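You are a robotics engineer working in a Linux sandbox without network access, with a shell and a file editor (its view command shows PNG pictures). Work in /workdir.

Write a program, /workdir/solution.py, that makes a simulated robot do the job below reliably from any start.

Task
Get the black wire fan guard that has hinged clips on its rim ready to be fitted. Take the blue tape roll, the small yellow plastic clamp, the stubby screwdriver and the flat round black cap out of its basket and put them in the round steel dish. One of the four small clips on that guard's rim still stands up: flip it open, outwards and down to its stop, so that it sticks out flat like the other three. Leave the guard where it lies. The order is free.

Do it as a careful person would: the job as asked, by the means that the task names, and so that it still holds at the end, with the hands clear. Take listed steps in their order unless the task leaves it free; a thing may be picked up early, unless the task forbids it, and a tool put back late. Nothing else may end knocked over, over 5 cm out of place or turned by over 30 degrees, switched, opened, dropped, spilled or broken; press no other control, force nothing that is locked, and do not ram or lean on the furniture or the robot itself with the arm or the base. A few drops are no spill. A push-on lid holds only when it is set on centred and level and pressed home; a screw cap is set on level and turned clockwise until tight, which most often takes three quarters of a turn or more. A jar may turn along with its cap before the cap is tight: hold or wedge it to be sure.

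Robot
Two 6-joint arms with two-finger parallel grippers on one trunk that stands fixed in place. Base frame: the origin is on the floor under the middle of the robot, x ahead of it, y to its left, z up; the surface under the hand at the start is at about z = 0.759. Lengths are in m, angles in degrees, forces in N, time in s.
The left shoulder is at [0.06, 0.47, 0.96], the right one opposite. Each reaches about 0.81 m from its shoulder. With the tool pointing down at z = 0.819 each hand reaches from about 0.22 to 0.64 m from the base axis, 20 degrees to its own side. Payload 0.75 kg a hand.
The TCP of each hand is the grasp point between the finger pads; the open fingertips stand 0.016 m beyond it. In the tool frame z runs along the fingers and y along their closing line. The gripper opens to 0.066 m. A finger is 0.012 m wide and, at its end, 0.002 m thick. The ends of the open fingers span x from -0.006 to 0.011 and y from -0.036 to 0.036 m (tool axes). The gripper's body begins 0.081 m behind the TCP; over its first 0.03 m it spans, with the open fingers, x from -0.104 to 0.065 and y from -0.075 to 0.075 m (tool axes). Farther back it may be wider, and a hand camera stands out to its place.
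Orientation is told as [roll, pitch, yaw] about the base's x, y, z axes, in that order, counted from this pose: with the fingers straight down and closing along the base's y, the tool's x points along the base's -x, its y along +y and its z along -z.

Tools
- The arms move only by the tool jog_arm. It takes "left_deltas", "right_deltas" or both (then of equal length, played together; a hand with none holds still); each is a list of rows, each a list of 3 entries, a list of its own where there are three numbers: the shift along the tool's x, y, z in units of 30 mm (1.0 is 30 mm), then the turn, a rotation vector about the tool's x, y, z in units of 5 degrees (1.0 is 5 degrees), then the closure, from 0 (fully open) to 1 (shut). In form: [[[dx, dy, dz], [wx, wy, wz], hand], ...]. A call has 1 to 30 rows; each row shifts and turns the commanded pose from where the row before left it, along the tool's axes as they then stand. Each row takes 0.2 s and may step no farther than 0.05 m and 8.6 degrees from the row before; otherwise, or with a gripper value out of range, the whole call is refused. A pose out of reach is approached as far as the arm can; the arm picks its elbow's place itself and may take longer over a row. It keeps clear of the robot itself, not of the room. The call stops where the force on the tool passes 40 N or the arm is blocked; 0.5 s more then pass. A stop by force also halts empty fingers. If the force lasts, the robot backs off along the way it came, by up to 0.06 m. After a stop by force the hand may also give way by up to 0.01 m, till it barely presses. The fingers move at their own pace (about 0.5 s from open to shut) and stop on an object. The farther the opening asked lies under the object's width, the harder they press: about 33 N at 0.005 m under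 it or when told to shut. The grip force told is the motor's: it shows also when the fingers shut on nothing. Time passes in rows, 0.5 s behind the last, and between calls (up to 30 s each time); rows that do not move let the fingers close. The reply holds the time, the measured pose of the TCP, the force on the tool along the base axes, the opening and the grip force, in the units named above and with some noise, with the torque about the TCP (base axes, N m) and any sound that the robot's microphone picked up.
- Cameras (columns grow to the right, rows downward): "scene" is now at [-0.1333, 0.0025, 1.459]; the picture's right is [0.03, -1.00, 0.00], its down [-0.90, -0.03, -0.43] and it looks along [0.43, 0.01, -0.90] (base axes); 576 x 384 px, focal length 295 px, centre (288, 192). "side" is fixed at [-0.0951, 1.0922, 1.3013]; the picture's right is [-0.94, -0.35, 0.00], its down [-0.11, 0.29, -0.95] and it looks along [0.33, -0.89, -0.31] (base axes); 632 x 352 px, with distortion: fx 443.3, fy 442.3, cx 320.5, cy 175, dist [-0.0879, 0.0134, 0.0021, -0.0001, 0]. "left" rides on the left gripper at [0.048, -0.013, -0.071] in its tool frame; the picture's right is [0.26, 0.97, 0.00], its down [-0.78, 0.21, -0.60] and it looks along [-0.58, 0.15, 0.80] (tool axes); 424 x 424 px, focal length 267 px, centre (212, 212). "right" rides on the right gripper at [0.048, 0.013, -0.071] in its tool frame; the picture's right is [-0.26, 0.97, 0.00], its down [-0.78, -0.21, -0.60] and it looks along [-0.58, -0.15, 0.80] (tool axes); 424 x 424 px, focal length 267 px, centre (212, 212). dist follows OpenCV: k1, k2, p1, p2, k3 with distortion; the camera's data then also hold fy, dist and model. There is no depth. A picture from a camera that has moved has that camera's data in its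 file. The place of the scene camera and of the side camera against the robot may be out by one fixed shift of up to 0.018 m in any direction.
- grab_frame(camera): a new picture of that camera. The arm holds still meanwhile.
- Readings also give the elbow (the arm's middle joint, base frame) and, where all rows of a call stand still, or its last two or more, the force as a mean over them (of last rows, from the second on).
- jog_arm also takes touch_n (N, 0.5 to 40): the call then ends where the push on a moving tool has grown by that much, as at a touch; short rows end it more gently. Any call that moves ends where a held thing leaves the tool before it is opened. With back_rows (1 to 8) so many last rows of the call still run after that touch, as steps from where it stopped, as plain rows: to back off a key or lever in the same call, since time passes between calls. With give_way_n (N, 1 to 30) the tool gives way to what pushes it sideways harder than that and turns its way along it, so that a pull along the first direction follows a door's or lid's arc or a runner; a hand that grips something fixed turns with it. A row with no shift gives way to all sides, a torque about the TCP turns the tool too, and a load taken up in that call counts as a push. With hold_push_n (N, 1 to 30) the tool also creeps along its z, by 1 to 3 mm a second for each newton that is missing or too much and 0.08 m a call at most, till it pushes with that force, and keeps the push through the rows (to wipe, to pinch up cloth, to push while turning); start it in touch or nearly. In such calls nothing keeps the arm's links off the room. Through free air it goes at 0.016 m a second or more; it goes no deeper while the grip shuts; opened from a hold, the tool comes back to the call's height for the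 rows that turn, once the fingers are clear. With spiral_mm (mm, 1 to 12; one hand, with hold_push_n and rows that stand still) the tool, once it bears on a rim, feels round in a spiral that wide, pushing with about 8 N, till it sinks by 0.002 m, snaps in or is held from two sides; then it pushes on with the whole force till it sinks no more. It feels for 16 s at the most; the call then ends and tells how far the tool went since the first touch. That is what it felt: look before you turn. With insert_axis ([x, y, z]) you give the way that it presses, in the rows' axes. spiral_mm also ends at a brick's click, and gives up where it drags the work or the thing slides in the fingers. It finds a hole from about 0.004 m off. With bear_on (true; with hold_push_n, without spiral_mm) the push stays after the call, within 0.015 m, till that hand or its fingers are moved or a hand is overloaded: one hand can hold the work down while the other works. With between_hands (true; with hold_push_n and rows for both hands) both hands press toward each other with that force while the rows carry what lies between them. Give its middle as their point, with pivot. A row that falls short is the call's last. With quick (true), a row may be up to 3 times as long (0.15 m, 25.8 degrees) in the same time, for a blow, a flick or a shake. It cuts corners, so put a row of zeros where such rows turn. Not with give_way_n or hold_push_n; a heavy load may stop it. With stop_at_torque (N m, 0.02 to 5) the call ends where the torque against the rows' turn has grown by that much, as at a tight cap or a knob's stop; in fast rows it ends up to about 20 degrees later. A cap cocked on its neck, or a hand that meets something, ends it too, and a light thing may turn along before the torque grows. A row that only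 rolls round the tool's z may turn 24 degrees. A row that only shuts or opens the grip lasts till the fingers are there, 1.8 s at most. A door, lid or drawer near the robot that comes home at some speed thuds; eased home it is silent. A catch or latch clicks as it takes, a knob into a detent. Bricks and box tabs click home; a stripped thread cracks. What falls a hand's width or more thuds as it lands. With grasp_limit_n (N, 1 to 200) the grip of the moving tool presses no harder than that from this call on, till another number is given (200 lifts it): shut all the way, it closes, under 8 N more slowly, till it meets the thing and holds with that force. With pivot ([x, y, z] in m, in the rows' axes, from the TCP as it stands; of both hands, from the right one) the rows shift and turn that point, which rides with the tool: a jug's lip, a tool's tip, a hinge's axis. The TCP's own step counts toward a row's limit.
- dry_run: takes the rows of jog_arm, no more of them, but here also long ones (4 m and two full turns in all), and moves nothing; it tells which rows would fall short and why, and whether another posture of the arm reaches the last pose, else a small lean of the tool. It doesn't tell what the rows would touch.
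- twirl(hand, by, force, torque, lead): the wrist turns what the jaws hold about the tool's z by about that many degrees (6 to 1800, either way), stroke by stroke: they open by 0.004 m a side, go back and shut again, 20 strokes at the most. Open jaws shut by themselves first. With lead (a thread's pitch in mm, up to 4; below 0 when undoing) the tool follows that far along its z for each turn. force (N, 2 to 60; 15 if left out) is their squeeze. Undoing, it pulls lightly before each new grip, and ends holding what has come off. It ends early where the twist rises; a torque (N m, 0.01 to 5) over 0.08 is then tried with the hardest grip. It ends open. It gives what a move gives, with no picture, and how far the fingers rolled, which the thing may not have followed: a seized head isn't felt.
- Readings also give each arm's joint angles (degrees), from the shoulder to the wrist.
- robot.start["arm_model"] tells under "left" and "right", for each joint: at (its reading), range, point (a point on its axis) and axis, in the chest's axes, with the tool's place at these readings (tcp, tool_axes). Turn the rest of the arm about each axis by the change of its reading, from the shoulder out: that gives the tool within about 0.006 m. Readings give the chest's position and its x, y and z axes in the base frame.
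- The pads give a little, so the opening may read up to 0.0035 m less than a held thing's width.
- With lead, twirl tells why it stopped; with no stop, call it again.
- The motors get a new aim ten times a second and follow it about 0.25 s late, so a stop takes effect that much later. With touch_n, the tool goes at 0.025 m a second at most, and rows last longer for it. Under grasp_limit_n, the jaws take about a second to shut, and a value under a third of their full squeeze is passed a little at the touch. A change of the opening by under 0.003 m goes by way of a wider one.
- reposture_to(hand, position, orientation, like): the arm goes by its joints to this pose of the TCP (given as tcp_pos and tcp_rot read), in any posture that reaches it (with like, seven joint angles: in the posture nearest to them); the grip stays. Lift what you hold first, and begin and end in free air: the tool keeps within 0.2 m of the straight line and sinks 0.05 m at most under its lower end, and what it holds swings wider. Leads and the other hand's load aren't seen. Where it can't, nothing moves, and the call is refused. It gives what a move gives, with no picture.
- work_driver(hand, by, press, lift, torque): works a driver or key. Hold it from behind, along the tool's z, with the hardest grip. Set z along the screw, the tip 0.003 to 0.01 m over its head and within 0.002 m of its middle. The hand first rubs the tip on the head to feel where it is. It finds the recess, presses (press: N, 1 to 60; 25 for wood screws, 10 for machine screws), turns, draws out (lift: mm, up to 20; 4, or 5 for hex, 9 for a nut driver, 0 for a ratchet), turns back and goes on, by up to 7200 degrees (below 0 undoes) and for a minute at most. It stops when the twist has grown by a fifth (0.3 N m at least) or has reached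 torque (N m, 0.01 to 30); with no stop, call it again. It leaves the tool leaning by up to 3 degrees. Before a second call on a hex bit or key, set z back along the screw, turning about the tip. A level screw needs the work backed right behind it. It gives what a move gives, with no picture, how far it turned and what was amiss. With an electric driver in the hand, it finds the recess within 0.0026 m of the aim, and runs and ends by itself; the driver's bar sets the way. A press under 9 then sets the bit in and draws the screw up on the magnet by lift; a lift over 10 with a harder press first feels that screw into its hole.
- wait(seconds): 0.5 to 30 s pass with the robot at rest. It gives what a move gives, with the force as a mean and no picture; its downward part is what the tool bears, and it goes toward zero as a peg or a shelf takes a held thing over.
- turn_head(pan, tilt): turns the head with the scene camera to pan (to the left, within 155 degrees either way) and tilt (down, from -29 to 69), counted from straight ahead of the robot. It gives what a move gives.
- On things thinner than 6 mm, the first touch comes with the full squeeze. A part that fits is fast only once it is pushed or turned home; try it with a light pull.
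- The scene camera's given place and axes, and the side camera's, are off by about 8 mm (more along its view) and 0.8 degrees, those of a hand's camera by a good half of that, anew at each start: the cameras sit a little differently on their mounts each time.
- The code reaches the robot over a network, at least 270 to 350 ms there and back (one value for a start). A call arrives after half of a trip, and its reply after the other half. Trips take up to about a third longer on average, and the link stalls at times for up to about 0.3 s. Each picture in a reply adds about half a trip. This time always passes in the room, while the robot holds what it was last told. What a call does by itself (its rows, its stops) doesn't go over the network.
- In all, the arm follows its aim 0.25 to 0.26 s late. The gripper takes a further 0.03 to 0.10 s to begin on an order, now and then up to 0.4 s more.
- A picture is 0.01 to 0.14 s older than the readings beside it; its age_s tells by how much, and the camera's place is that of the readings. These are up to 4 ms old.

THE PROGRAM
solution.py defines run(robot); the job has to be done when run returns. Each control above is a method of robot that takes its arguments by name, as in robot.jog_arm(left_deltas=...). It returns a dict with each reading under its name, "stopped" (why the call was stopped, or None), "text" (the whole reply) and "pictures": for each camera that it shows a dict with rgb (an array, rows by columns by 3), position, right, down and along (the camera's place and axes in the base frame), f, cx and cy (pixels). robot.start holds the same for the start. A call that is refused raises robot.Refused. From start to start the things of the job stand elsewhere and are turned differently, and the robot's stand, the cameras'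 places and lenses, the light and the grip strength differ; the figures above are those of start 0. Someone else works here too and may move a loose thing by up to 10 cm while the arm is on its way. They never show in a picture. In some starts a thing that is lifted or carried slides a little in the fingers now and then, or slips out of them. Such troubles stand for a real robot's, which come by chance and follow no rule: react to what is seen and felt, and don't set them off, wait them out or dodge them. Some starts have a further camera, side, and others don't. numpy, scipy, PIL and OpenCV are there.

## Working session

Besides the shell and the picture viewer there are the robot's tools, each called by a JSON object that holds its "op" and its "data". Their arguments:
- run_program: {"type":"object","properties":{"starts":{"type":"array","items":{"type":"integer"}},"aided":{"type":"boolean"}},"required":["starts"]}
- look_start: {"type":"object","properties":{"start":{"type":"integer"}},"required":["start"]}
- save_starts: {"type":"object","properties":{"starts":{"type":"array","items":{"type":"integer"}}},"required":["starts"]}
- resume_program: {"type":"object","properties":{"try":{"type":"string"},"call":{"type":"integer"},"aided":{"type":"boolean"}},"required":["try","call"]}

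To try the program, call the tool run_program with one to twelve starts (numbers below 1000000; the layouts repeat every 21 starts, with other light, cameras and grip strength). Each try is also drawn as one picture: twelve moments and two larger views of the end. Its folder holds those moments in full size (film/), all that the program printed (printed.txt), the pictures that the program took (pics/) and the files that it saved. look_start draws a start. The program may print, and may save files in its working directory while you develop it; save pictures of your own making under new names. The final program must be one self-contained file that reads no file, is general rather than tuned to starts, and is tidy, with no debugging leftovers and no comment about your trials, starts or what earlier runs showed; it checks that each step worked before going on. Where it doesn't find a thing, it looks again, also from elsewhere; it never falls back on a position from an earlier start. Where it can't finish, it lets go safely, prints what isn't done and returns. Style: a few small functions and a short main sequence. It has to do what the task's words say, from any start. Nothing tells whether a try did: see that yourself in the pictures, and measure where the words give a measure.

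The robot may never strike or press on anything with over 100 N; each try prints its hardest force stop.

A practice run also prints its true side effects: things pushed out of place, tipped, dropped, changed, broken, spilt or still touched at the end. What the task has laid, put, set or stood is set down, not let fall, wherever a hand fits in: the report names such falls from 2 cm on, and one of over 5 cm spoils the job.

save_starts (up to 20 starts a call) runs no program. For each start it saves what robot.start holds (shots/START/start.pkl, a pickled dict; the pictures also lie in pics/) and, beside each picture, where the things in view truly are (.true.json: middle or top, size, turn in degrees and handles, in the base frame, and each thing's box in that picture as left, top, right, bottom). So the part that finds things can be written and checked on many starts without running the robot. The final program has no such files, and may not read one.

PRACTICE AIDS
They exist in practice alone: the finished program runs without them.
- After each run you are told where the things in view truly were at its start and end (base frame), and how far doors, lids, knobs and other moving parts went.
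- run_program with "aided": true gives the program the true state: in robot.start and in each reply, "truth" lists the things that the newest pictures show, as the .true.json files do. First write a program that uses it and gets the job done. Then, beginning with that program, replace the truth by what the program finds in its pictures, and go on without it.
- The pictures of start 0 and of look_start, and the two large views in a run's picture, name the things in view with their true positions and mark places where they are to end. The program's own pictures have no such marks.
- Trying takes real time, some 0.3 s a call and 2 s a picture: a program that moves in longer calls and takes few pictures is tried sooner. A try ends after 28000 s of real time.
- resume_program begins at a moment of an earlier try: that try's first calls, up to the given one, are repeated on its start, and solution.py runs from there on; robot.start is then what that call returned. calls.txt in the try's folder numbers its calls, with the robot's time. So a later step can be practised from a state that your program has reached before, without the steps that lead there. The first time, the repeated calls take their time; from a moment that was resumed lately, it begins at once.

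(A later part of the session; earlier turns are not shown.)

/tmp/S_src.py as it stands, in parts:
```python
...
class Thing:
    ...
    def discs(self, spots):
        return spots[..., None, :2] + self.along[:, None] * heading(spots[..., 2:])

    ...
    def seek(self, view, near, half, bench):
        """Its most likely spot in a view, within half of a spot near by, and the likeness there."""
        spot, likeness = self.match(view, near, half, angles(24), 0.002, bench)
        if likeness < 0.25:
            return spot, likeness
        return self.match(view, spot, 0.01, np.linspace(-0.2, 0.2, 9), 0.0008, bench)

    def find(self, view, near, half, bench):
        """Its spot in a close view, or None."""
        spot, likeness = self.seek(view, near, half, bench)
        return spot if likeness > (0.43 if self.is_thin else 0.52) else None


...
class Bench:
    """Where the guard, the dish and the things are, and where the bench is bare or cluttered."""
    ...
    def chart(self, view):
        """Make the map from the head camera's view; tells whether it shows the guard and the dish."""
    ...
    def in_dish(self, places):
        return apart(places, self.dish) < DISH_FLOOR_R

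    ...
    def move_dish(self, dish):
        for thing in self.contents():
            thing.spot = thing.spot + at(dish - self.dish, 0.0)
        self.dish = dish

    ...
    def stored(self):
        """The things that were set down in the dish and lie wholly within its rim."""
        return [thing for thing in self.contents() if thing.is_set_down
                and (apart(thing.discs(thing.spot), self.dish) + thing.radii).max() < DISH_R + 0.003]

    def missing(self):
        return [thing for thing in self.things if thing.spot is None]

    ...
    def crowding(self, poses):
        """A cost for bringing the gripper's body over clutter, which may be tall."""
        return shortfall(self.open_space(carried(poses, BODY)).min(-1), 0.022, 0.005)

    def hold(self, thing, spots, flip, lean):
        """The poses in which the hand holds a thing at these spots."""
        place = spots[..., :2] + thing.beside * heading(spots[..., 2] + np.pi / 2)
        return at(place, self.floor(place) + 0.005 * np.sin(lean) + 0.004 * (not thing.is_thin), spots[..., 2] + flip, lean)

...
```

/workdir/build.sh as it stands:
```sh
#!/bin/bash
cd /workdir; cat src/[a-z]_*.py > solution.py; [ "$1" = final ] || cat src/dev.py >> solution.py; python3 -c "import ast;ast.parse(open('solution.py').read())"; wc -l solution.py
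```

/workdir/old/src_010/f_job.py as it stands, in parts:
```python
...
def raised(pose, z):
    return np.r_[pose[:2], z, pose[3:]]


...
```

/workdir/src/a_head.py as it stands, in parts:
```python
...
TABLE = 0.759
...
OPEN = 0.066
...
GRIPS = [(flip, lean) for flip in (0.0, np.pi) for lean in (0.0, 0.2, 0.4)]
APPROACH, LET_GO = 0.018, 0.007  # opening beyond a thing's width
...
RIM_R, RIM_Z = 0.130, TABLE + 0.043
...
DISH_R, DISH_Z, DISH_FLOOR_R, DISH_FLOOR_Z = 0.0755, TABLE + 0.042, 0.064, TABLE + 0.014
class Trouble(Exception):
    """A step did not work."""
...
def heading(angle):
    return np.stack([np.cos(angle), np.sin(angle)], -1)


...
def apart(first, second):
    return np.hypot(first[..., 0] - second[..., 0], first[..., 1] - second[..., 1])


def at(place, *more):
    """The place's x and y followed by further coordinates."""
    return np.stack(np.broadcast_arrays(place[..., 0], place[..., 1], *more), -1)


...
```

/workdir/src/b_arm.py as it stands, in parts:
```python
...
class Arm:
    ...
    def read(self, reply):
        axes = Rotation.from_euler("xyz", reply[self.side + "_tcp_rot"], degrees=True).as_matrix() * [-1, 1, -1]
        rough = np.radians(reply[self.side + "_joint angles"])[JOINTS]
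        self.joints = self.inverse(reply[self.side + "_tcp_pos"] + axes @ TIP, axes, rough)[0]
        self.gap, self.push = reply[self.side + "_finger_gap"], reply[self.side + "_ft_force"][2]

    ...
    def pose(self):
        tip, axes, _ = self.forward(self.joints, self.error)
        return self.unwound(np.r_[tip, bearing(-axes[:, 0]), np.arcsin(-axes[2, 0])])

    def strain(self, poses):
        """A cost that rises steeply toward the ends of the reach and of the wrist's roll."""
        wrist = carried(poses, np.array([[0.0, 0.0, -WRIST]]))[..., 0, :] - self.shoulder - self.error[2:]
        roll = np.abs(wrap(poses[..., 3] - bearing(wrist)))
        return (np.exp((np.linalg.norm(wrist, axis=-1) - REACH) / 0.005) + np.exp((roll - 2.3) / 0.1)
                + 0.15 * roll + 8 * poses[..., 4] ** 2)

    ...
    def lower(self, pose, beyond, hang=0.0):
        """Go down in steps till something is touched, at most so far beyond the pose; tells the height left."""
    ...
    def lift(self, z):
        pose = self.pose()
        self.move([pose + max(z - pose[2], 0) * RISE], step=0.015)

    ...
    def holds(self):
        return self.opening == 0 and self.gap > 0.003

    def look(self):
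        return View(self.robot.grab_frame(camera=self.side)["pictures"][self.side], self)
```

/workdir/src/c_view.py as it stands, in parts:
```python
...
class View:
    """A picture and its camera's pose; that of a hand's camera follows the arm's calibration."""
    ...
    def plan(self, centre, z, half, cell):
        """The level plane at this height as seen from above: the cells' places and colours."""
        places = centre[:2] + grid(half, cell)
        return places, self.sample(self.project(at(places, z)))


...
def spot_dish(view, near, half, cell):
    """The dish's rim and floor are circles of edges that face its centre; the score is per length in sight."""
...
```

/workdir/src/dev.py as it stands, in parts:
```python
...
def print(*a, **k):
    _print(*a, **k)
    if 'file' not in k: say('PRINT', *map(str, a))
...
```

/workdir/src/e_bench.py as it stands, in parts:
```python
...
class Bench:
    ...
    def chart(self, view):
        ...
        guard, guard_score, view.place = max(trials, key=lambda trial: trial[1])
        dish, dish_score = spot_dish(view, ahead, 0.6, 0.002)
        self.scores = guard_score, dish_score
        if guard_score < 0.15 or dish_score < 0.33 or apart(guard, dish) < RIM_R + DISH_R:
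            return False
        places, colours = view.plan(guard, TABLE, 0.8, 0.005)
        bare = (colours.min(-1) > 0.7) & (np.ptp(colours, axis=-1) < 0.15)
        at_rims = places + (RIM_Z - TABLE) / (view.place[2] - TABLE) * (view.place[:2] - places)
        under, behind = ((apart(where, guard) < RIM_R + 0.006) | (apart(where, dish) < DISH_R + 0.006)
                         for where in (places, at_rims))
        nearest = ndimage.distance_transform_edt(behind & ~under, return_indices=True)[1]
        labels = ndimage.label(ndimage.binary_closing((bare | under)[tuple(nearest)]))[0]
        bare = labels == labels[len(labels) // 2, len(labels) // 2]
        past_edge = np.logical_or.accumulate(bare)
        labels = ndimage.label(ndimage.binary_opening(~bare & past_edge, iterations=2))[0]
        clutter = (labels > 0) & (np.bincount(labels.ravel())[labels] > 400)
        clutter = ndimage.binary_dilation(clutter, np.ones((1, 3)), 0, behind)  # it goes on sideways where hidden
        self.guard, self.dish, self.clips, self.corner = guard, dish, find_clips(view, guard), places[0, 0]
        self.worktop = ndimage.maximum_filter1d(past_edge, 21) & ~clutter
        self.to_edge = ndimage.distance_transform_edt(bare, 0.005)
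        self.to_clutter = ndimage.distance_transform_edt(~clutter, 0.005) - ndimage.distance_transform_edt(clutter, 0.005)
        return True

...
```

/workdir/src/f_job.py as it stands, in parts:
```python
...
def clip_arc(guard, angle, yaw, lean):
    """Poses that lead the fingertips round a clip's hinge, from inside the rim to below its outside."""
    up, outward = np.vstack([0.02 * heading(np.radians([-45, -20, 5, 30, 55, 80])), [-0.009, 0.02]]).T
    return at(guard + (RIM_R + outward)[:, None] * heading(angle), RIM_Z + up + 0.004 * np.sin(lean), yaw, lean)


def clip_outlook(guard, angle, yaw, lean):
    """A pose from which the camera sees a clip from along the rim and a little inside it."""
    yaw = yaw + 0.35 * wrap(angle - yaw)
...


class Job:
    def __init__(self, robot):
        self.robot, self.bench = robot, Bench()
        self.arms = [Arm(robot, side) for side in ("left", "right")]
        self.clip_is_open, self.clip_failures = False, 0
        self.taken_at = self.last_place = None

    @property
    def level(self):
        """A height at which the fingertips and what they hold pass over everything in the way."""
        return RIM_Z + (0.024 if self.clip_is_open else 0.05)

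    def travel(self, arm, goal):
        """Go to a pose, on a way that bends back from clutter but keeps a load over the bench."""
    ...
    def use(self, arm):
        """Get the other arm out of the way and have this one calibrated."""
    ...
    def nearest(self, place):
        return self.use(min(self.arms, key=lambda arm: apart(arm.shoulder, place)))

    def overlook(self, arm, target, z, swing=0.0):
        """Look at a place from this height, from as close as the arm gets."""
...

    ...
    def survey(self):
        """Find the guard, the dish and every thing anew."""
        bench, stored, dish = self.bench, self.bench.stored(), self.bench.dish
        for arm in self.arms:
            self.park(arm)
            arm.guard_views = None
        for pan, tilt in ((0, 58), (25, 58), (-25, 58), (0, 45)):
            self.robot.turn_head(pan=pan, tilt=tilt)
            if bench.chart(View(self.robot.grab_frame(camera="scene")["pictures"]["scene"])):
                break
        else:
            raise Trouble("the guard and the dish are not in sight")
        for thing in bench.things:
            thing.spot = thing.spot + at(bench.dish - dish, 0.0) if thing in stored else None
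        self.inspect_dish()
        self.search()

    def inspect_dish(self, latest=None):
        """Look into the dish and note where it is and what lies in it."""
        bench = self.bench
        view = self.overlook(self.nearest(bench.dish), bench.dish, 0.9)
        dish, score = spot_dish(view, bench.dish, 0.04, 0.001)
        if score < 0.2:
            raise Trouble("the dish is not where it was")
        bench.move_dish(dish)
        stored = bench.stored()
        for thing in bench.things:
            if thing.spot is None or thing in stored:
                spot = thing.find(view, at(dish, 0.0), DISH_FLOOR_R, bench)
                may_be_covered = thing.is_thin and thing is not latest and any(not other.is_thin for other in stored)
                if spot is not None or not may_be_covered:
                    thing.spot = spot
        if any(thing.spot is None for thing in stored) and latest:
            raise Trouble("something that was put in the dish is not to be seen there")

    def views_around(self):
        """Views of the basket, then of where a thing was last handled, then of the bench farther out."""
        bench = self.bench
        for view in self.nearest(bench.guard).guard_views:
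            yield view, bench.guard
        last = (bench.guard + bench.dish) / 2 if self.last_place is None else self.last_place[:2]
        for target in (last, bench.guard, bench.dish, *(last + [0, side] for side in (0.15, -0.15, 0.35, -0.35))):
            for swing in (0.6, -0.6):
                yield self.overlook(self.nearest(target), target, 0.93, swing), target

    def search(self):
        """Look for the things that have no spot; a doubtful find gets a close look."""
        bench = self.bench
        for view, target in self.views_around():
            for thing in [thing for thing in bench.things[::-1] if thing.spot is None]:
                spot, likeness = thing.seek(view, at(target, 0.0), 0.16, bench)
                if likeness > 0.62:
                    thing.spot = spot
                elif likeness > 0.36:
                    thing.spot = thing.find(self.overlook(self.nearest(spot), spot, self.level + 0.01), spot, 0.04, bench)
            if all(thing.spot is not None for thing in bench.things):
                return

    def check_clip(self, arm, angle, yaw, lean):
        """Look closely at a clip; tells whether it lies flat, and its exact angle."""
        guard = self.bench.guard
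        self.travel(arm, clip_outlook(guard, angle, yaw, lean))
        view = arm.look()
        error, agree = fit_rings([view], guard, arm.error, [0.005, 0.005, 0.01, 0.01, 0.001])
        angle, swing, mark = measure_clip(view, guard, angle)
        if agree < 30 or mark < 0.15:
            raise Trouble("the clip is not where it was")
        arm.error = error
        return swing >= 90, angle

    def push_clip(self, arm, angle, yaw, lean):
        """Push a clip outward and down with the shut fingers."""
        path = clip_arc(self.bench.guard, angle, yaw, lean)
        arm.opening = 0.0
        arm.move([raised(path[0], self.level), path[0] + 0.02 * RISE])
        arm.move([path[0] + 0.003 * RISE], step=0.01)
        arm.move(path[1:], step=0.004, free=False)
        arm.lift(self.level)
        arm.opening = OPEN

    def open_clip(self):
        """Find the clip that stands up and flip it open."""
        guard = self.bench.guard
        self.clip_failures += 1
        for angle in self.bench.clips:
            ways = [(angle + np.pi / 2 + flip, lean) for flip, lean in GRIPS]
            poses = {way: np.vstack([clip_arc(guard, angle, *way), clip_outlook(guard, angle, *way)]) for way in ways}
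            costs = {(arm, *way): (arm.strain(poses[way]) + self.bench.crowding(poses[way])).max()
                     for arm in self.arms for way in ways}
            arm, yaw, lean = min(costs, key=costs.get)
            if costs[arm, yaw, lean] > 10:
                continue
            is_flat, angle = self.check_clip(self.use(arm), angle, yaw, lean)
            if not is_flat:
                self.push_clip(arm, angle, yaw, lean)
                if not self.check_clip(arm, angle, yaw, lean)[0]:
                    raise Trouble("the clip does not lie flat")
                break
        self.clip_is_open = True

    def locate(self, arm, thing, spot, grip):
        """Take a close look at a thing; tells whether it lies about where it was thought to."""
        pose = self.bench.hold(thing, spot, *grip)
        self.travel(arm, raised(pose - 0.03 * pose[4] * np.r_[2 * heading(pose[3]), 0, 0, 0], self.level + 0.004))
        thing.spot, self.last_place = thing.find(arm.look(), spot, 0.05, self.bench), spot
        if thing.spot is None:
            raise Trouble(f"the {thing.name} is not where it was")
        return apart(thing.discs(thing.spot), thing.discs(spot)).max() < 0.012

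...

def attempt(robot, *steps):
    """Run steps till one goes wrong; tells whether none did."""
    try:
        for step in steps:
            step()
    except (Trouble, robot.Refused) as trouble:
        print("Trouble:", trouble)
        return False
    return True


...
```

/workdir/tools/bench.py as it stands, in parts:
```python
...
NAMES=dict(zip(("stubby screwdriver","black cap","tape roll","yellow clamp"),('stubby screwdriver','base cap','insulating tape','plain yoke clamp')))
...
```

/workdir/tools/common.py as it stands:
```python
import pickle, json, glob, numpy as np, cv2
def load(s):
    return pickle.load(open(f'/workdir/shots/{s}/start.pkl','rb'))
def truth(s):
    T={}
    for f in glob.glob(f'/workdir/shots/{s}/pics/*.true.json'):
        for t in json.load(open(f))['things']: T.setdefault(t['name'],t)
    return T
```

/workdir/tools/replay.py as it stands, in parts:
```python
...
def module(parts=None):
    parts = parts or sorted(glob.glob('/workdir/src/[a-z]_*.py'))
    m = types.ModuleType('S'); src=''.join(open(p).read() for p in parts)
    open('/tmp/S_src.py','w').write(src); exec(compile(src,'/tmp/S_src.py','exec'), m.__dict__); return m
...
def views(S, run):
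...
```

View /tmp/a.png

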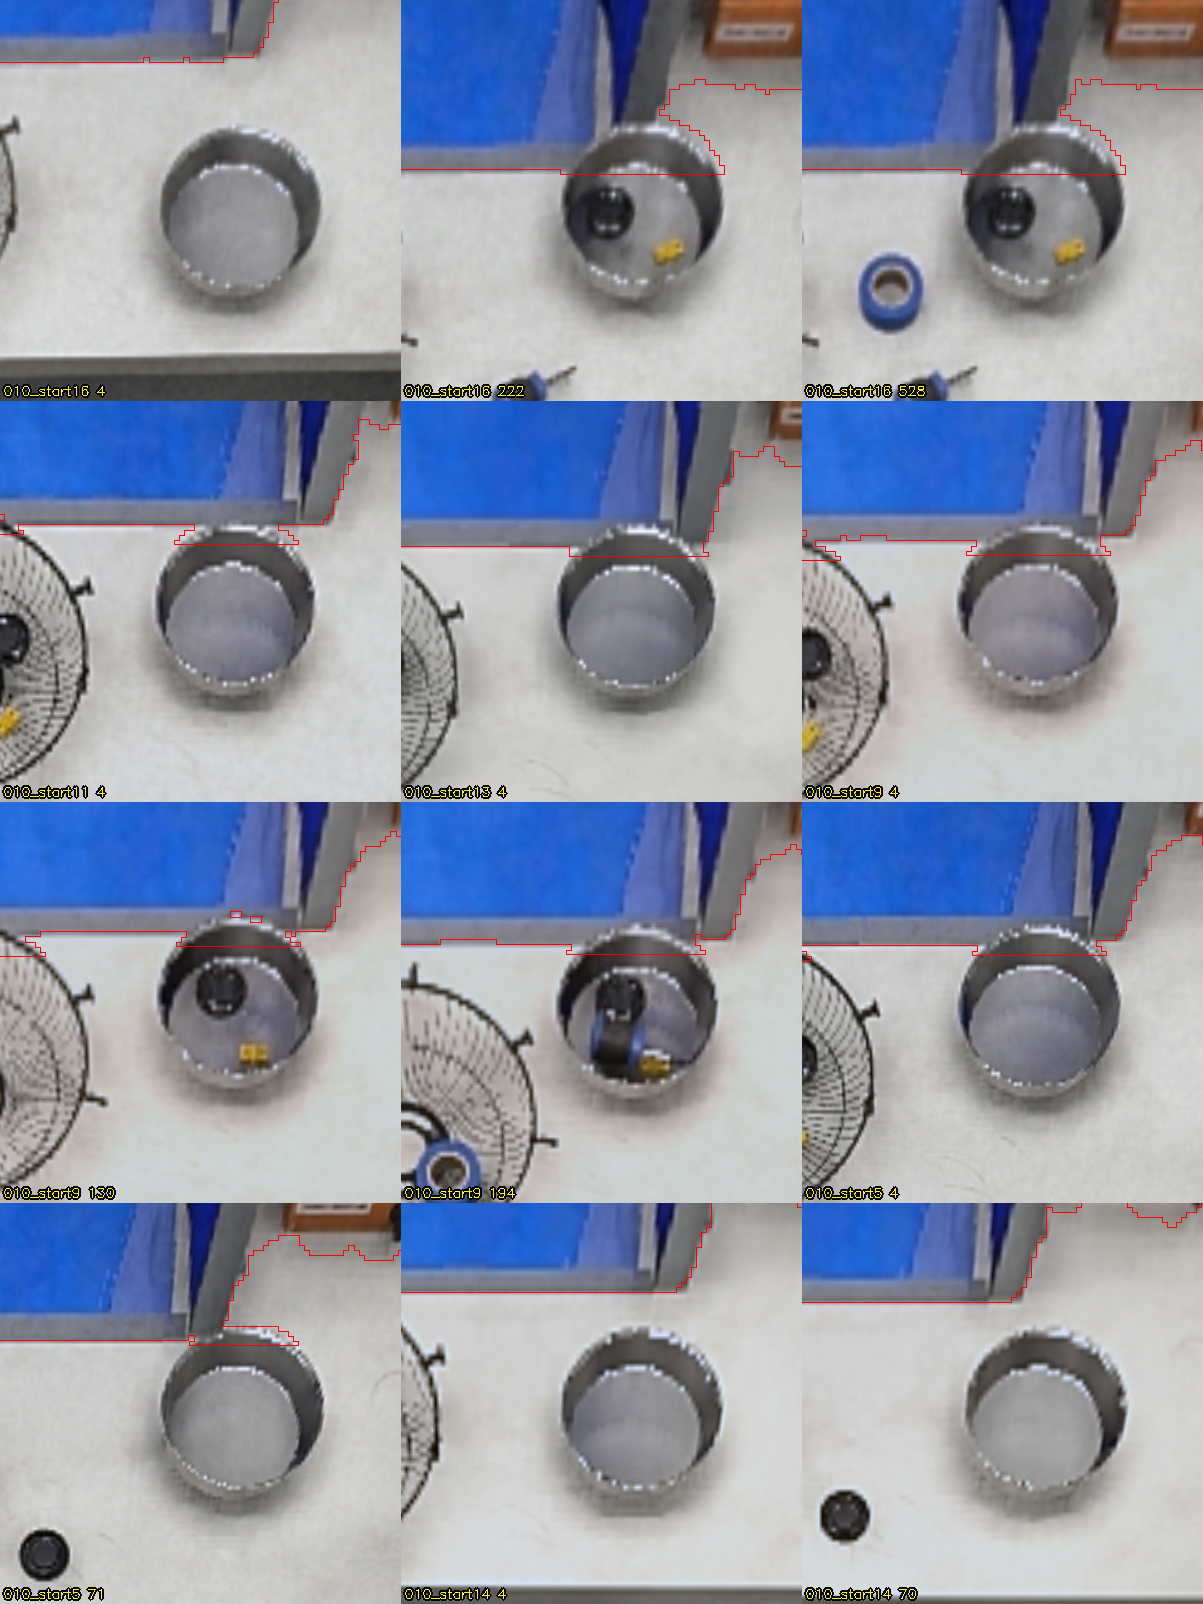

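```bash
cd /workdir && cat > /tmp/ed.py <<'E'
def sub(path, old, new, count=1):
    s=open(path).read(); assert s.count(old)>=1, (path, old); open(path,'w').write(s.replace(old,new) if count==0 else s.replace(old,new,count))
def between(path, a, b, new):
    s=open(path).read(); i=s.index(a); j=s.index(b,i) if b else len(s); open(path,'w').write(s[:i]+new+s[j:])
A,B,C,D,E,F=['/workdir/src/'+n for n in ('a_head.py','b_arm.py','c_view.py','d_things.py','e_bench.py','f_job.py')]
E
cp /tmp/ed.py tools/ed.py; sed -i 's/0.0235\*/0.0165*/' tools/plansim.py; python3 - <<'X'
exec(open('/workdir/tools/ed.py').read())
between(E,'        under, behind = (','        bare = labels ==','''        hidden = np.any([(apart(where, guard) < RIM_R + 0.006) | (apart(where, dish) < DISH_R + 0.006)
                         for where in (places, at_rims)], 0)
        labels = ndimage.label(ndimage.binary_closing(bare | hidden))[0]
''')
sub(E,"np.ones((1, 3)), 0, behind)","np.ones((1, 3)), 0, hidden)")
sub(E,"distance_transform_edt(bare, 0.005)","distance_transform_edt(bare & ~clutter, 0.005)")
X
export OMP_NUM_THREADS=1; python3 tools/chartpic.py 010_start16:4,222,528 010_start11:0 010_start13:0 010_start9:0 010_start5:0 010_start14:0
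```

```text
(no output)
```

View /tmp/a.png

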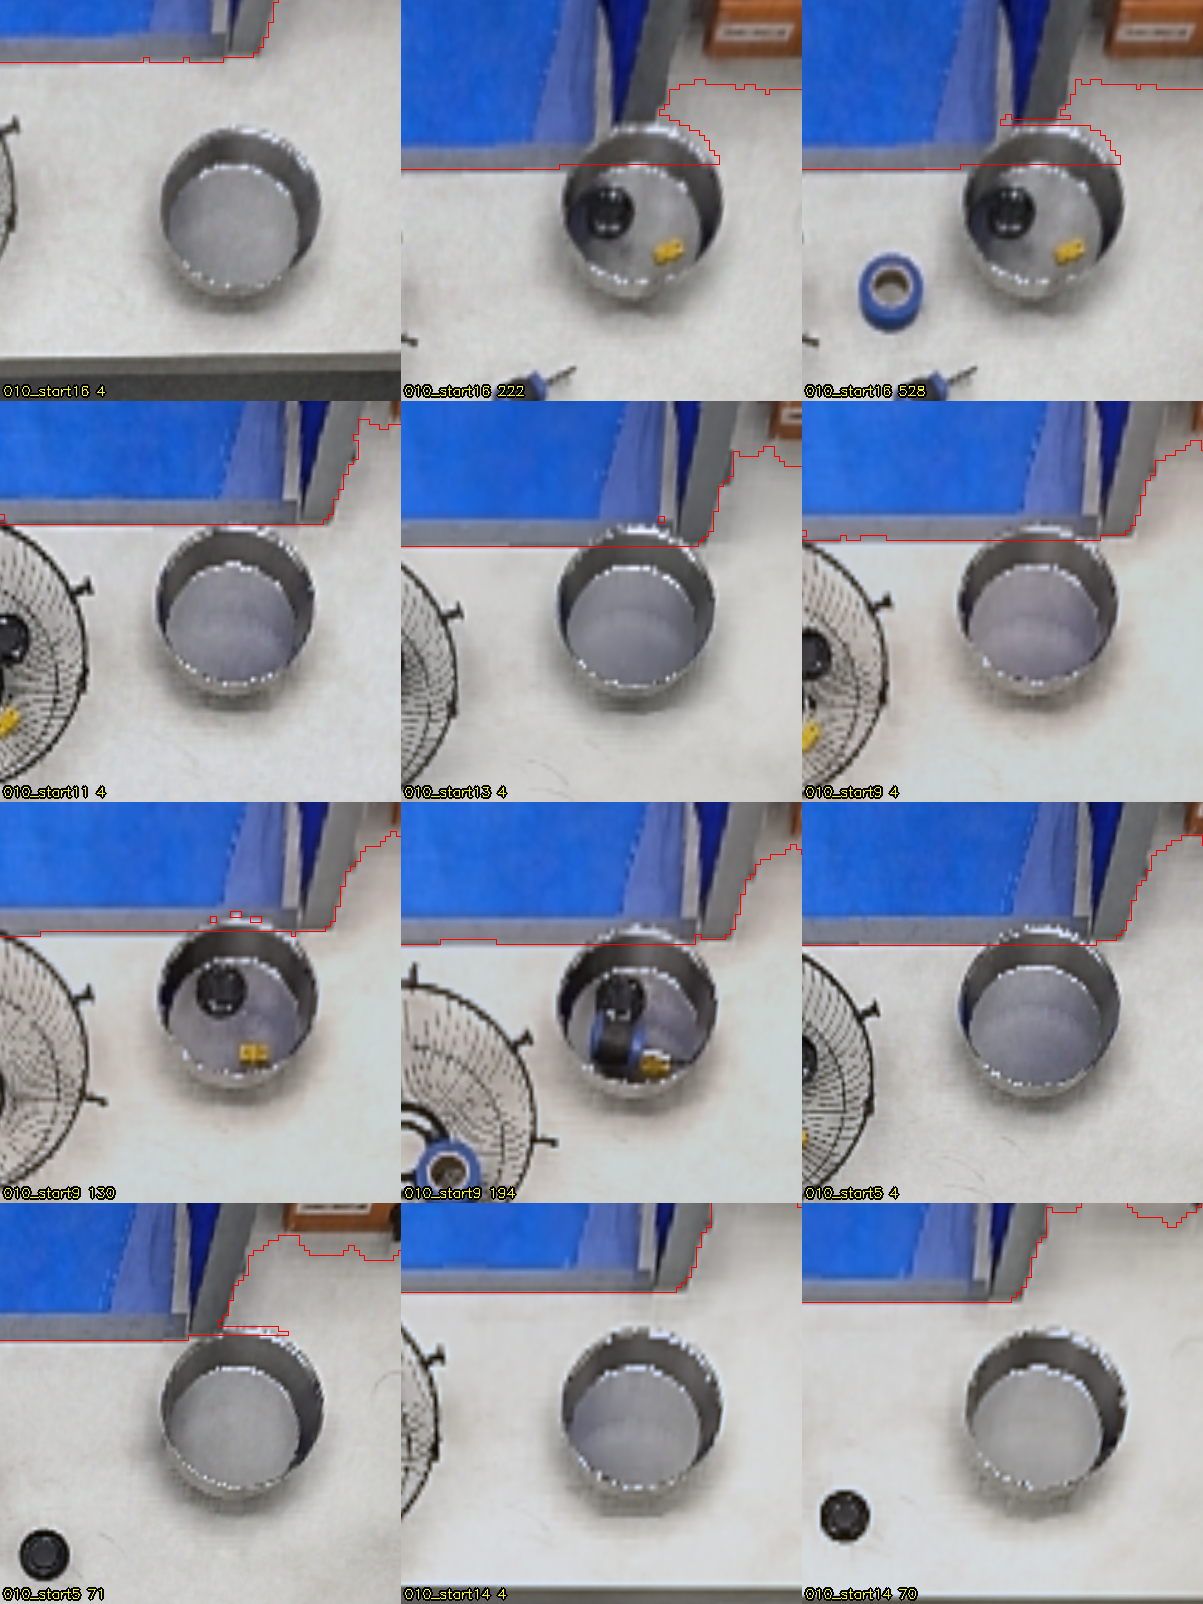

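```bash
cd /workdir && python3 - <<'X'
exec(open('/workdir/tools/ed.py').read())
sub(F,'''        self.clip_is_open, self.clip_failures = False, 0
        self.taken_at = self.last_place = None
''','''        self.clip_is_open, self.clip_was_pushed, self.clip_tries, self.searches = False, False, 0, 0
        self.load = self.taken_at = None
''')
sub(F,'"""A height at which the fingertips and what they hold pass over everything in the way."""','"""A height at which the fingertips pass over everything in the way."""')
sub(F,'''            if bench.chart(View(self.robot.grab_frame(camera="scene")["pictures"]["scene"])):
                break
''','''            overview = View(self.robot.grab_frame(camera="scene")["pictures"]["scene"])
            if bench.chart(overview):
                break
''')
sub(F,"        self.search()\n","        self.search(overview)\n")
between(F,'    def inspect_dish','    def check_clip','''    def inspect_dish(self, latest=None):
        """Look into the dish and note where it is and what lies in it."""
        bench = self.bench
        view = self.overlook(self.nearest(bench.dish), bench.dish, 0.9)
        dish, score = spot_dish(view, bench.dish, 0.04, 0.001)
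        if score < 0.2:
            raise Trouble("the dish is not where it was")
        bench.move_dish(dish)
        contents = bench.contents()
        for thing in contents + bench.missing():
            spot = thing.find(view, at(dish, 0.0), DISH_FLOOR_R, bench)
            may_be_covered = thing.is_thin and thing is not latest and any(not other.is_thin for other in contents)
            if spot is not None or not may_be_covered:
                thing.spot = spot

    def views_around(self, overview):
        """Views of the basket, of the whole bench, then of its parts; each with the middle and radius to search."""
        bench = self.bench
        middle = (bench.guard + bench.dish) / 2
        for view in self.nearest(bench.guard).guard_views:
            yield view, bench.guard, 0.16
        yield overview, middle, 0.38
        parts = [middle + [0, side] for side in (0, 0.15, 0.3, -0.15, -0.3)]
        for target in [bench.guard, bench.dish] + parts:
            for swing in (0.7, -0.7):
                yield self.overlook(self.nearest(target), target, 0.93, swing), target, 0.16

    def search(self, overview):
        """Look for the things that have no spot; a doubtful find gets a close look."""
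        bench = self.bench
        for view, middle, radius in self.views_around(overview):
            for thing in bench.missing()[::-1]:
                spot, likeness = thing.seek(view, at(middle, 0.0), radius, bench)
                if likeness > 0.62 and view is not overview:
                    thing.spot = spot
                elif likeness > 0.33:
                    thing.spot = thing.find(self.overlook(self.nearest(spot), spot, self.level + 0.02), spot, 0.05, bench)
            if not bench.missing():
                return
        self.searches += 1

''')
sub(F,'''        arm.opening = OPEN

    def open_clip''','''        arm.opening, self.clip_was_pushed = OPEN, True

    def open_clip''')
between(F,'    def open_clip','    def locate','''    def open_clip(self):
        """Flip the clip that looked least flat, and go on round the rim till one is met that stood up."""
        guard = self.bench.guard
        self.clip_tries += 1
        for angle in self.bench.clips:
            ways = [(angle + np.pi / 2 + flip, lean) for flip, lean in GRIPS]
            poses = {way: np.vstack([clip_arc(guard, angle, *way), clip_outlook(guard, angle, *way)]) for way in ways}
            costs = {(arm, *way): (arm.strain(poses[way]) + self.bench.crowding(poses[way])).max()
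                     for arm in self.arms for way in ways}
            arm, yaw, lean = min(costs, key=costs.get)
            if costs[arm, yaw, lean] > 10:
                continue
            was_flat, angle = self.check_clip(self.use(arm), angle, yaw, lean)
            if not (was_flat and self.clip_was_pushed):
                self.push_clip(arm, angle, yaw, lean)
                if not self.check_clip(arm, angle, yaw, lean)[0]:
                    raise Trouble("the clip does not lie flat")
            if not was_flat:
                break
        self.clip_is_open = self.clip_was_pushed

''')
between(F,'        thing.spot, self.last_place =','def attempt','''        thing.spot = thing.find(arm.look(), spot, 0.05, self.bench)
        if thing.spot is None:
            raise Trouble(f"the {thing.name} is not where it was")
        return apart(thing.discs(thing.spot), thing.discs(spot)).max() < 0.012

    def take(self, arm, thing, grip):
        self.load, self.taken_at = thing, self.bench.hold(thing, thing.spot, *grip)
        arm.opening = min(thing.width + (LET_GO if self.bench.in_dish(thing.spot) else APPROACH), OPEN)
        if arm.lower(self.taken_at, 0.012 * thing.is_thin) > 0.009:
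            raise Trouble(f"the fingers do not get down beside the {thing.name}")
        arm.grip(0.0)
        thing.is_set_down = False
        if arm.holds():
            arm.lift(max(self.level, thing.carry_z))
        if not arm.holds():
            raise Trouble(f"the {thing.name} is not in the fingers")

    def carry(self, arm, pose):
        """Bring the load over a pose, so high that it would hit nothing if it swivelled."""
        z = max(self.level, self.load.carry_z)
        if arm.pose()[2] < z - 0.01:
            arm.lift(z)
        self.travel(arm, raised(pose, z))

    def put(self, arm, thing, spot, grip):
        bench = self.bench
        self.carry(arm, bench.hold(thing, spot, *grip))
        if bench.in_dish(spot):
            dish, score = spot_dish(arm.look(), bench.dish, 0.02, 0.001)
            if score < 0.15:
                raise Trouble("the dish is not where it was")
            spot = spot + at(dish - bench.dish, 0.0)
            bench.move_dish(dish)
        left = arm.lower(bench.hold(thing, spot, *grip), 0.012, thing.hang)
        if not arm.holds():
            raise Trouble(f"the {thing.name} has slipped out")
        if left > min(0.016 + 0.004 * thing.failures, 0.03):
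            raise Trouble(f"the {thing.name} does not get down")
        self.let_go(arm)
        thing.spot, thing.is_set_down = spot, True

    def let_go(self, arm):
        arm.grip(arm.gap + LET_GO)
        arm.lift(self.level + 0.004)
        arm.opening = OPEN

    def advance(self, thing):
        """Bring a thing into the dish, or to where the next leg of its way begins."""
        bench = self.bench
        arm, grip, start, goal = bench.plan(thing, self.arms)
        thing.failures += 1
        if self.locate(self.use(arm), thing, start, grip):
            self.take(arm, thing, grip)
            self.put(arm, thing, goal, grip)
            if bench.in_dish(goal):
                self.inspect_dish(thing)
                if bench.missing() and thing not in bench.contents():
                    raise Trouble(f"the {thing.name} is not to be seen in the dish")
        thing.failures -= 1

    def free_hands(self):
        """Put back what a hand still holds, and raise the hands."""
        for arm in self.arms:
            if arm.holds():
                self.carry(arm, self.taken_at)
                arm.lower(self.taken_at, 0.012, self.load.hang)
            if arm.opening < OPEN or arm.pose()[2] < self.level - 0.01:
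                self.let_go(arm)

    def step(self):
        """Do the next piece of work; tells whether there was any."""
        bench = self.bench
        waiting = [thing for thing in bench.things if thing not in bench.stored() + bench.missing() and thing.failures < 8]
        if not self.clip_is_open and self.clip_tries < 4:
            self.open_clip()
        elif waiting:
            self.advance(waiting[0])
        elif bench.missing() and self.searches < 3:
            raise Trouble(f"the {bench.missing()[0].name} is not to be seen")
        else:
            return False
        return True

    def undone(self):
        left = [f"the {thing.name} is not laid in the dish" for thing in self.bench.things if thing not in self.bench.stored()]
        return left + ["the clip is not open"] * (not self.clip_is_open)


''')
X
sed -n '/def advance/,/def free_hands/p' src/f_job.py
```

```text
    def advance(self, thing):
        """Bring a thing into the dish, or to where the next leg of its way begins."""
        bench = self.bench
        arm, grip, start, goal = bench.plan(thing, self.arms)
        thing.failures += 1
        if self.locate(self.use(arm), thing, start, grip):
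            self.take(arm, thing, grip)
            self.put(arm, thing, goal, grip)
            if bench.in_dish(goal):
                self.inspect_dish(thing)
                if bench.missing() and thing not in bench.contents():
                    raise Trouble(f"the {thing.name} is not to be seen in the dish")
        thing.failures -= 1

    def free_hands(self):
```

```bash
cd /workdir && for s in 1 5 14 16; do echo == $s; grep -E "PLAN|  dish|PRINT|CHART" runs/010_start$s/dev.txt | head -9 | cut -c1-230; done
```

```text
== 1
[4 9s]   dish ([ 0.388 -0.116] 0.5192) [  38. -116.] {'centre': [0.38, -0.127, 0.78], 'yaw': 98.0, 'tilt': 0, 'n': 4}
[4 9s] CHART True (0.5564 0.5192) [0.42 0.19] [ 0.388 -0.116] {'centre': [0.41, 0.18, 0.784], 'yaw': 0.0, 'tilt': 0, 'n': 4} {'centre': [0.38, -0.127, 0.78], 'yaw': 98.0, 'tilt': 0, 'n': 4}
[10 20s]   dish ([ 0.396 -0.119] 0.7645) [ 8. -3.] {'centre': [0.38, -0.127, 0.78], 'yaw': 98.0, 'tilt': 0, 'n': 10}
[23 49s] PLAN black cap (left (0.0 0.0) [0.46   0.1408 4.7124] [ 0.3455 -0.002  10.9956]) (0.3481 6.1443 0.409)
[44 83s] PLAN black cap (right (0.0 0.0) [ 0.3455 -0.002  14.1372] [ 0.4003 -0.0876  7.5922]) (0.0834 0.1842 0.0732)
[58 110s]   dish ([ 0.407 -0.12 ] 0.0805) [11. -1.] {'centre': [0.41, -0.205, 0.78], 'yaw': 105.0, 'tilt': 0, 'n': 58}
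[58 110s] PRINT Trouble: the dish is not where it was
[72 134s]   dish ([ 0.418 -0.194] 0.5064) [  68. -194.] {'centre': [0.41, -0.205, 0.78], 'yaw': 105.0, 'tilt': 0, 'n': 72}
[72 134s] CHART True (0.5435 0.5064) [0.422 0.188] [ 0.418 -0.194] {'centre': [0.411, 0.18, 0.784], 'yaw': -1.0, 'tilt': 0, 'n': 72} {'centre': [0.41, -0.205, 0.78], 'yaw': 105.0, 'tilt': 0, 'n': 72}
== 5
[4 9s]   dish ([ 0.416 -0.102] 0.5134) [  66. -102.] {'centre': [0.425, -0.105, 0.78], 'yaw': 167.0, 'tilt': 0, 'n': 4}
[4 9s] CHART True (0.6975 0.5134) [0.35  0.186] [ 0.416 -0.102] {'centre': [0.36, 0.18, 0.784], 'yaw': 0.0, 'tilt': 0, 'n': 4} {'centre': [0.425, -0.105, 0.78], 'yaw': 167.0, 'tilt': 0, 'n': 4}
[10 22s]   dish ([ 0.409 -0.104] 0.5628) [-7. -2.] {'centre': [0.425, -0.105, 0.78], 'yaw': 167.0, 'tilt': 0, 'n': 10}
[23 51s] PLAN black cap (left (0.0 0.0) [0.388  0.1368 4.7124] [ 0.292  -0.009   4.7124]) (0.3843 12.2134 0.1423)
[43 85s] PLAN black cap (right (0.0 0.4) [ 0.292  -0.009   7.3304] [ 0.4254 -0.082   6.2832]) (1.2849 5.2204 4.0886)
[57 113s]   dish ([ 0.408 -0.085] 0.0343) [-1. 19.] {'centre': [0.42, -0.202, 0.78], 'yaw': 166.0, 'tilt': 0, 'n': 57}
[57 113s] PRINT Trouble: the dish is not where it was
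[71 139s]   dish ([ 0.412 -0.202] 0.562) [  62. -202.] {'centre': [0.42, -0.202, 0.78], 'yaw': 166.0, 'tilt': 0, 'n': 71}
[71 139s] CHART True (0.6968 0.562) [0.352 0.182] [ 0.412 -0.202] {'centre': [0.361, 0.176, 0.784], 'yaw': -1.0, 'tilt': 0, 'n': 71} {'centre': [0.42, -0.202, 0.78], 'yaw': 166.0, 'tilt': 0, 'n': 71}
== 14
[4 9s]   dish ([ 0.41  -0.156] 0.5039) [  60. -156.] {'centre': [0.424, -0.14, 0.78], 'yaw': 37.0, 'tilt': 0, 'n': 4}
[4 9s] CHART True (0.656 0.5039) [0.398 0.166] [ 0.41  -0.156] {'centre': [0.41, 0.18, 0.784], 'yaw': 0.0, 'tilt': 0, 'n': 4} {'centre': [0.424, -0.14, 0.78], 'yaw': 37.0, 'tilt': 0, 'n': 4}
[10 21s]   dish ([ 0.407 -0.154] 0.7253) [-3.  2.] {'centre': [0.424, -0.14, 0.78], 'yaw': 37.0, 'tilt': 0, 'n': 10}
[23 49s] PLAN black cap (left (0.0 0.2) [0.4372 0.1168 4.9742] [ 0.34   -0.0315  4.7124]) (1.1485 6.1603 0.4131)
[44 82s] PLAN black cap (right (0.0 0.0) [ 0.34   -0.0315  7.5922] [ 0.3876 -0.129   8.3776]) (0.0543 0.3152 0.2042)
[57 108s]   dish ([ 0.412 -0.143] 0.1362) [ 5. 11.] {'centre': [0.433, -0.205, 0.78], 'yaw': 37.0, 'tilt': 0, 'n': 57}
[57 108s] PRINT Trouble: the dish is not where it was
[70 131s]   dish ([ 0.42  -0.222] 0.4922) [  70. -222.] {'centre': [0.433, -0.205, 0.78], 'yaw': 37.0, 'tilt': 0, 'n': 70}
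[70 131s] CHART True (0.6449 0.4922) [0.398 0.166] [ 0.42  -0.222] {'centre': [0.411, 0.18, 0.784], 'yaw': -1.0, 'tilt': 0, 'n': 70} {'centre': [0.433, -0.205, 0.78], 'yaw': 37.0, 'tilt': 0, 'n': 70}
== 16
[4 9s]   dish ([ 0.394 -0.176] 0.5861) [  44. -176.] {'centre': [0.393, -0.161, 0.78], 'yaw': 166.0, 'tilt': 0, 'n': 4}
[4 9s] CHART True (0.4236 0.5861) [0.404 0.168] [ 0.394 -0.176] {'centre': [0.41, 0.18, 0.784], 'yaw': 0.0, 'tilt': 0, 'n': 4} {'centre': [0.393, -0.161, 0.78], 'yaw': 166.0, 'tilt': 0, 'n': 4}
[10 21s]   dish ([ 0.399 -0.177] 0.7795) [ 5. -1.] {'centre': [0.393, -0.161, 0.78], 'yaw': 166.0, 'tilt': 0, 'n': 10}
[23 49s] PLAN black cap (left (3.1416 0.2) [0.44   0.1168 1.5708] [ 0.3515 -0.0295  7.854 ]) (0.4925 6.0761 0.4338)
[43 81s] PLAN black cap (right (0.0 0.0) [ 0.3515 -0.0295 13.6136] [ 0.4181 -0.2022  8.3776]) (0.0042 0.3285 0.2175)
[46 92s] PLAN black cap (right (0.0 0.0) [ 0.3735 -0.0363 13.6136] [ 0.4181 -0.2022  8.3776]) (0.0153 0.3285 0.2175)
[58 110s]   dish ([ 0.407 -0.195] 0.1034) [  8. -18.] {'centre': [0.474, -0.168, 0.78], 'yaw': 164.0, 'tilt': 0, 'n': 58}
[58 110s] PRINT Trouble: the dish is not where it was
[71 133s]   dish ([ 0.478 -0.182] 0.5575) [ 128. -182.] {'centre': [0.474, -0.168, 0.78], 'yaw': 164.0, 'tilt': 0, 'n': 71}
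```

```bash
cd /workdir && python3 - <<'X'
exec(open('/workdir/tools/ed.py').read())
sub(F,'''            if bench.in_dish(goal):
                self.inspect_dish(thing)
                if bench.missing() and thing not in bench.contents():
                    raise Trouble(f"the {thing.name} is not to be seen in the dish")
''','''            if bench.in_dish(goal):
                expected = {thing, *bench.stored()}
                self.inspect_dish(thing)
                if expected - set(bench.stored()):
                    raise Trouble("not everything that was put in the dish is seen to lie there")
''')
sub(F,"arm.lower(self.taken_at, 0.012, self.load.hang)","arm.lower(self.taken_at, 0.012, max(self.load.hang, RIM_Z - TABLE))")
X
export OMP_NUM_THREADS=1; cat > tools/dishscores.py <<'X'
import sys; sys.path.insert(0,'/workdir/tools')
from replay import *
S=module(); out={}
for p in sys.argv[1:]:
  for run in sorted(glob.glob(f'/workdir/runs/{p}')):
    for e,c,v in views(S,run):
        why=next((w for w in e['why'] if w in ('put','inspect_dish')),None)
        if not why: continue
        d,s=S.spot_dish(v,e['dish'],0.02 if why=='put' else 0.04,0.001)
        T=e['truth']; true=np.array(T['steel parts dish']['centre'][:2])+e['guard']-T['rear fan guard']['centre'][:2]
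        out.setdefault((why,bool(S.apart(true,d)<0.035)),[]).append((round(s,2),run[-10:]+':%d'%e['n']))
for k,L in out.items(): L.sort(); print(k,len(L),L[len(L)//2][0],L[:6] if k[1] else L[::-1][:6])
X
python3 tools/dishscores.py '010_start*' '008_start*'
```

```text
('inspect_dish', True) 210 0.64 [(0.0, '008_start6:151'), (0.0, '008_start6:36'), (0.0, '008_start6:58'), (0.0, '008_start6:69'), (0.0, '010_start5:73'), (0.0, '010_start5:75')]
('put', False) 5 0.1 [(0.48, '010_start9:177'), (0.14, '10_start14:57'), (0.1, '10_start16:58'), (0.08, '010_start1:58'), (0.03, '010_start5:57')]
('inspect_dish', False) 21 0.0 [(0.63, '010_start9:188'), (0.55, '10_start16:6'), (0.09, '010_start3:6'), (0.07, '010_start1:74'), (0.07, '008_start0:8'), (0.01, '10_start14:74')]
('put', True) 70 0.52 [(0.22, '10_start10:131'), (0.23, '08_start18:142'), (0.26, '10_start16:207'), (0.29, '08_start12:184'), (0.33, '010_start4:108'), (0.37, '008_start8:213')]
```

```bash
cd /workdir && export OMP_NUM_THREADS=1; cat > tools/headseek.py <<'X'
import sys,time; sys.path.insert(0,'/workdir/tools')
from bench import *
S=module(); np.set_printoptions(precision=3,suppress=True)
for p in sys.argv[1:]:
  for run in sorted(glob.glob(f'/workdir/runs/{p}')):
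    for e,c,v in views(S,run):
        if c!='scene': continue
        B=S.Bench()
        if not B.chart(v): print('no chart'); continue
        T=e['truth']; off=B.guard-T['rear fan guard']['centre'][:2]; tr={}
        for t in B.things:
            k=T[NAMES[t.name]]; y=np.radians(k['yaw']); t.spot=np.r_[np.array(k['centre'][:2])+off-(0.0165*S.heading(y) if 'screw' in t.name else 0),y]
        for t in B.things:
            true=t.spot; where='dish' if B.in_dish(true) else 'basket' if S.apart(true,B.guard)<0.13 else 'bench'
            if where=='bench' or e['n']<10 and run[-1] in '15':
                t.spot=None; t0=time.time(); sp,sc=t.seek(v,S.at((B.guard+B.dish)/2,0.0),0.38,B); t.spot=true
                print(run[-10:],e['n'],t.name[-6:],where,round(sc,2),'off',round(float(S.apart(sp,true)),3),sp[:2],round(time.time()-t0,1))
X
python3 tools/headseek.py '010_start*'
```

```text
010_start1 4 ck cap basket 0.48 off 0.002 [0.459 0.141] 0.0
010_start1 4  clamp basket 0.64 off 0.002 [0.38  0.138] 0.2
010_start1 4 driver basket 0.7 off 0.002 [0.432 0.219] 1.1
010_start1 4 e roll basket 0.72 off 0.004 [0.374 0.22 ] 0.0
010_start1 72 ck cap bench 0.44 off 0.004 [ 0.344 -0.004] 0.0
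10_start11 4 ck cap basket 0.55 off 0.003 [0.459 0.133] 0.1
10_start11 4  clamp basket 0.72 off 0.003 [0.379 0.132] 0.3
10_start11 4 driver basket 0.74 off 0.002 [0.434 0.213] 1.3
10_start11 4 e roll basket 0.76 off 0.002 [0.374 0.214] 0.1
10_start14 70 ck cap bench 0.48 off 0.002 [ 0.342 -0.033] 0.1
10_start15 4 ck cap basket 0.4 off 0.004 [0.478 0.142] 0.1
10_start15 4  clamp basket 0.59 off 0.003 [0.4  0.14] 0.3
10_start15 4 driver basket 0.69 off 0.003 [0.453 0.221] 1.3
10_start15 4 e roll basket 0.73 off 0.002 [0.394 0.222] 0.1
10_start16 71 ck cap bench 0.34 off 0.009 [ 0.37  -0.031] 0.1
10_start16 222 driver bench 0.76 off 0.004 [ 0.335 -0.083] 1.3
10_start16 246 driver bench 0.76 off 0.004 [ 0.336 -0.082] 1.2
10_start16 270 driver bench 0.75 off 0.004 [ 0.335 -0.083] 1.2
10_start16 292 driver bench 0.74 off 0.004 [ 0.335 -0.083] 1.1
10_start16 312 driver bench 0.75 off 0.004 [ 0.335 -0.083] 1.3
10_start16 336 driver bench 0.75 off 0.004 [ 0.336 -0.082] 1.3
10_start16 360 driver bench 0.74 off 0.004 [ 0.336 -0.082] 1.9
10_start16 396 driver bench 0.75 off 0.004 [ 0.335 -0.083] 2.0
10_start16 458 driver bench 0.75 off 0.004 [ 0.336 -0.082] 1.5
10_start16 458 e roll bench 0.65 off 0.006 [ 0.441 -0.055] 0.1
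10_start16 528 driver bench 0.75 off 0.004 [ 0.335 -0.083] 1.2
10_start16 528 e roll bench 0.66 off 0.007 [ 0.444 -0.052] 0.1
010_start5 4 ck cap basket 0.55 off 0.001 [0.389 0.135] 0.2
010_start5 4  clamp basket 0.78 off 0.001 [0.31  0.135] 0.5
010_start5 4 driver basket 0.78 off 0.001 [0.363 0.216] 1.6
010_start5 4 e roll basket 0.75 off 0.003 [0.303 0.217] 0.1
010_start5 71 ck cap bench 0.64 off 0.001 [ 0.296 -0.015] 0.1
```

```bash
cd /workdir && python3 - <<'X'
exec(open('/workdir/tools/ed.py').read())
sub(F,"if score < 0.15:","if score < 0.18:")
sub(F,"elif likeness > 0.33:","elif likeness > 0.3:")
X
export OMP_NUM_THREADS=1; cat tools/plansim.py; ./build.sh
```

```text
import sys,time; sys.path.insert(0,'/workdir/tools')
from replay import *
from common import *
S=module(); np.set_printoptions(precision=3,suppress=True,linewidth=200)
NAMES=dict(zip(("stubby screwdriver","black cap","tape roll","yellow clamp"),('stubby screwdriver','base cap','insulating tape','plain yoke clamp')))
ims=[];lab=[]
for s in map(int,sys.argv[2:]):
    st=load(s); T=truth(s); v=S.View(st['pictures']['scene']); B=S.Bench(); t0=time.time(); ok=B.chart(v)
    g0=np.array(T['rear fan guard']['centre'][:2]); d0=np.array(T['steel parts dish']['centre'][:2])
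    print(s,ok,np.round(B.scores,2),g0,d0,((B.guard-g0)*1e3).round(),((B.dish-d0-B.guard+g0)*1e3).round(),round(time.time()-t0,1))
    if sys.argv[1]=='chart': continue
    arms=[S.Arm(Fake(st),k) for k in ('left','right')]
    for a in arms: a.error[2:4]=B.guard-g0
    for t in B.things:
        k=T[NAMES[t.name]]; y=np.radians(k['yaw']); t.spot=np.r_[np.array(k['centre'][:2])+B.guard-g0-(0.0165*S.heading(y) if 'screw' in t.name else 0),y]
    mid=(B.guard+B.dish)/2+[0,-0.02]; c=0.0011
    p,col=v.plan(mid,S.TABLE,0.24,c); im=np.nan_to_num(col*200).clip(0,255).astype(np.uint8).copy()
    im[np.abs(B.open_space(p))<0.006]=(255,0,0); im[np.abs(B.look_up(B.to_edge,p)-0.005)<0.002]=(0,160,0)
    px=lambda q: tuple(int(x) for x in ((q[:2]-p[0,0])/c)[::-1])
    cv2.circle(im,px(B.dish),int(S.DISH_FLOOR_R/c),(255,255,255),1)
    for t in B.things:
        for leg in range(3):
            t0=time.time(); arm,grip,a,b=B.plan(t,arms); t.spot=b
            pa,pb=B.hold(t,a,*grip),B.hold(t,b,*grip)
            el=[int(np.degrees(arm.inverse(q[:3]+[0,0,0.07],S.attitude(*q[3:]),arm.joints,arm.error)[0][2])) for q in (pa,pb)]
            gap=0.002-0.0015*np.log(np.expm1(B.tightness(S.at(t.discs(b),B.floor(b)+t.under),t.radii,b,B.neighbours(t))/4))
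            print('   ',t.name[-6:],arm.side[0],'lean',grip[1],'yaw',np.degrees(S.wrap(np.array([pa[3],pb[3]]))).round(),'dish' if B.in_dish(b) else b[:2],'cost',np.round(B.debug,1),'gap',round(gap*1e3,1),'body',round(B.open_space(S.carried(pb,S.BODY)).min(),3),'elbow',el,round(time.time()-t0,1))
            colr=(255,0,255) if arm.side=='left' else (0,255,255)
            for q,r in zip(t.discs(b),t.radii): cv2.circle(im,px(q),int(r/c),colr,1)
            f=S.carried(pb,np.array([[0,-t.width/2-0.006,0],[0,t.width/2+0.006,0]])); cv2.line(im,px(f[0]),px(f[1]),(255,255,0),1)
            if B.in_dish(b): break
    ims.append(im[::-1,::-1]); lab.append(s)
if ims: sheet(ims,4,'/tmp/a.png',lab)
1060 solution.py
```

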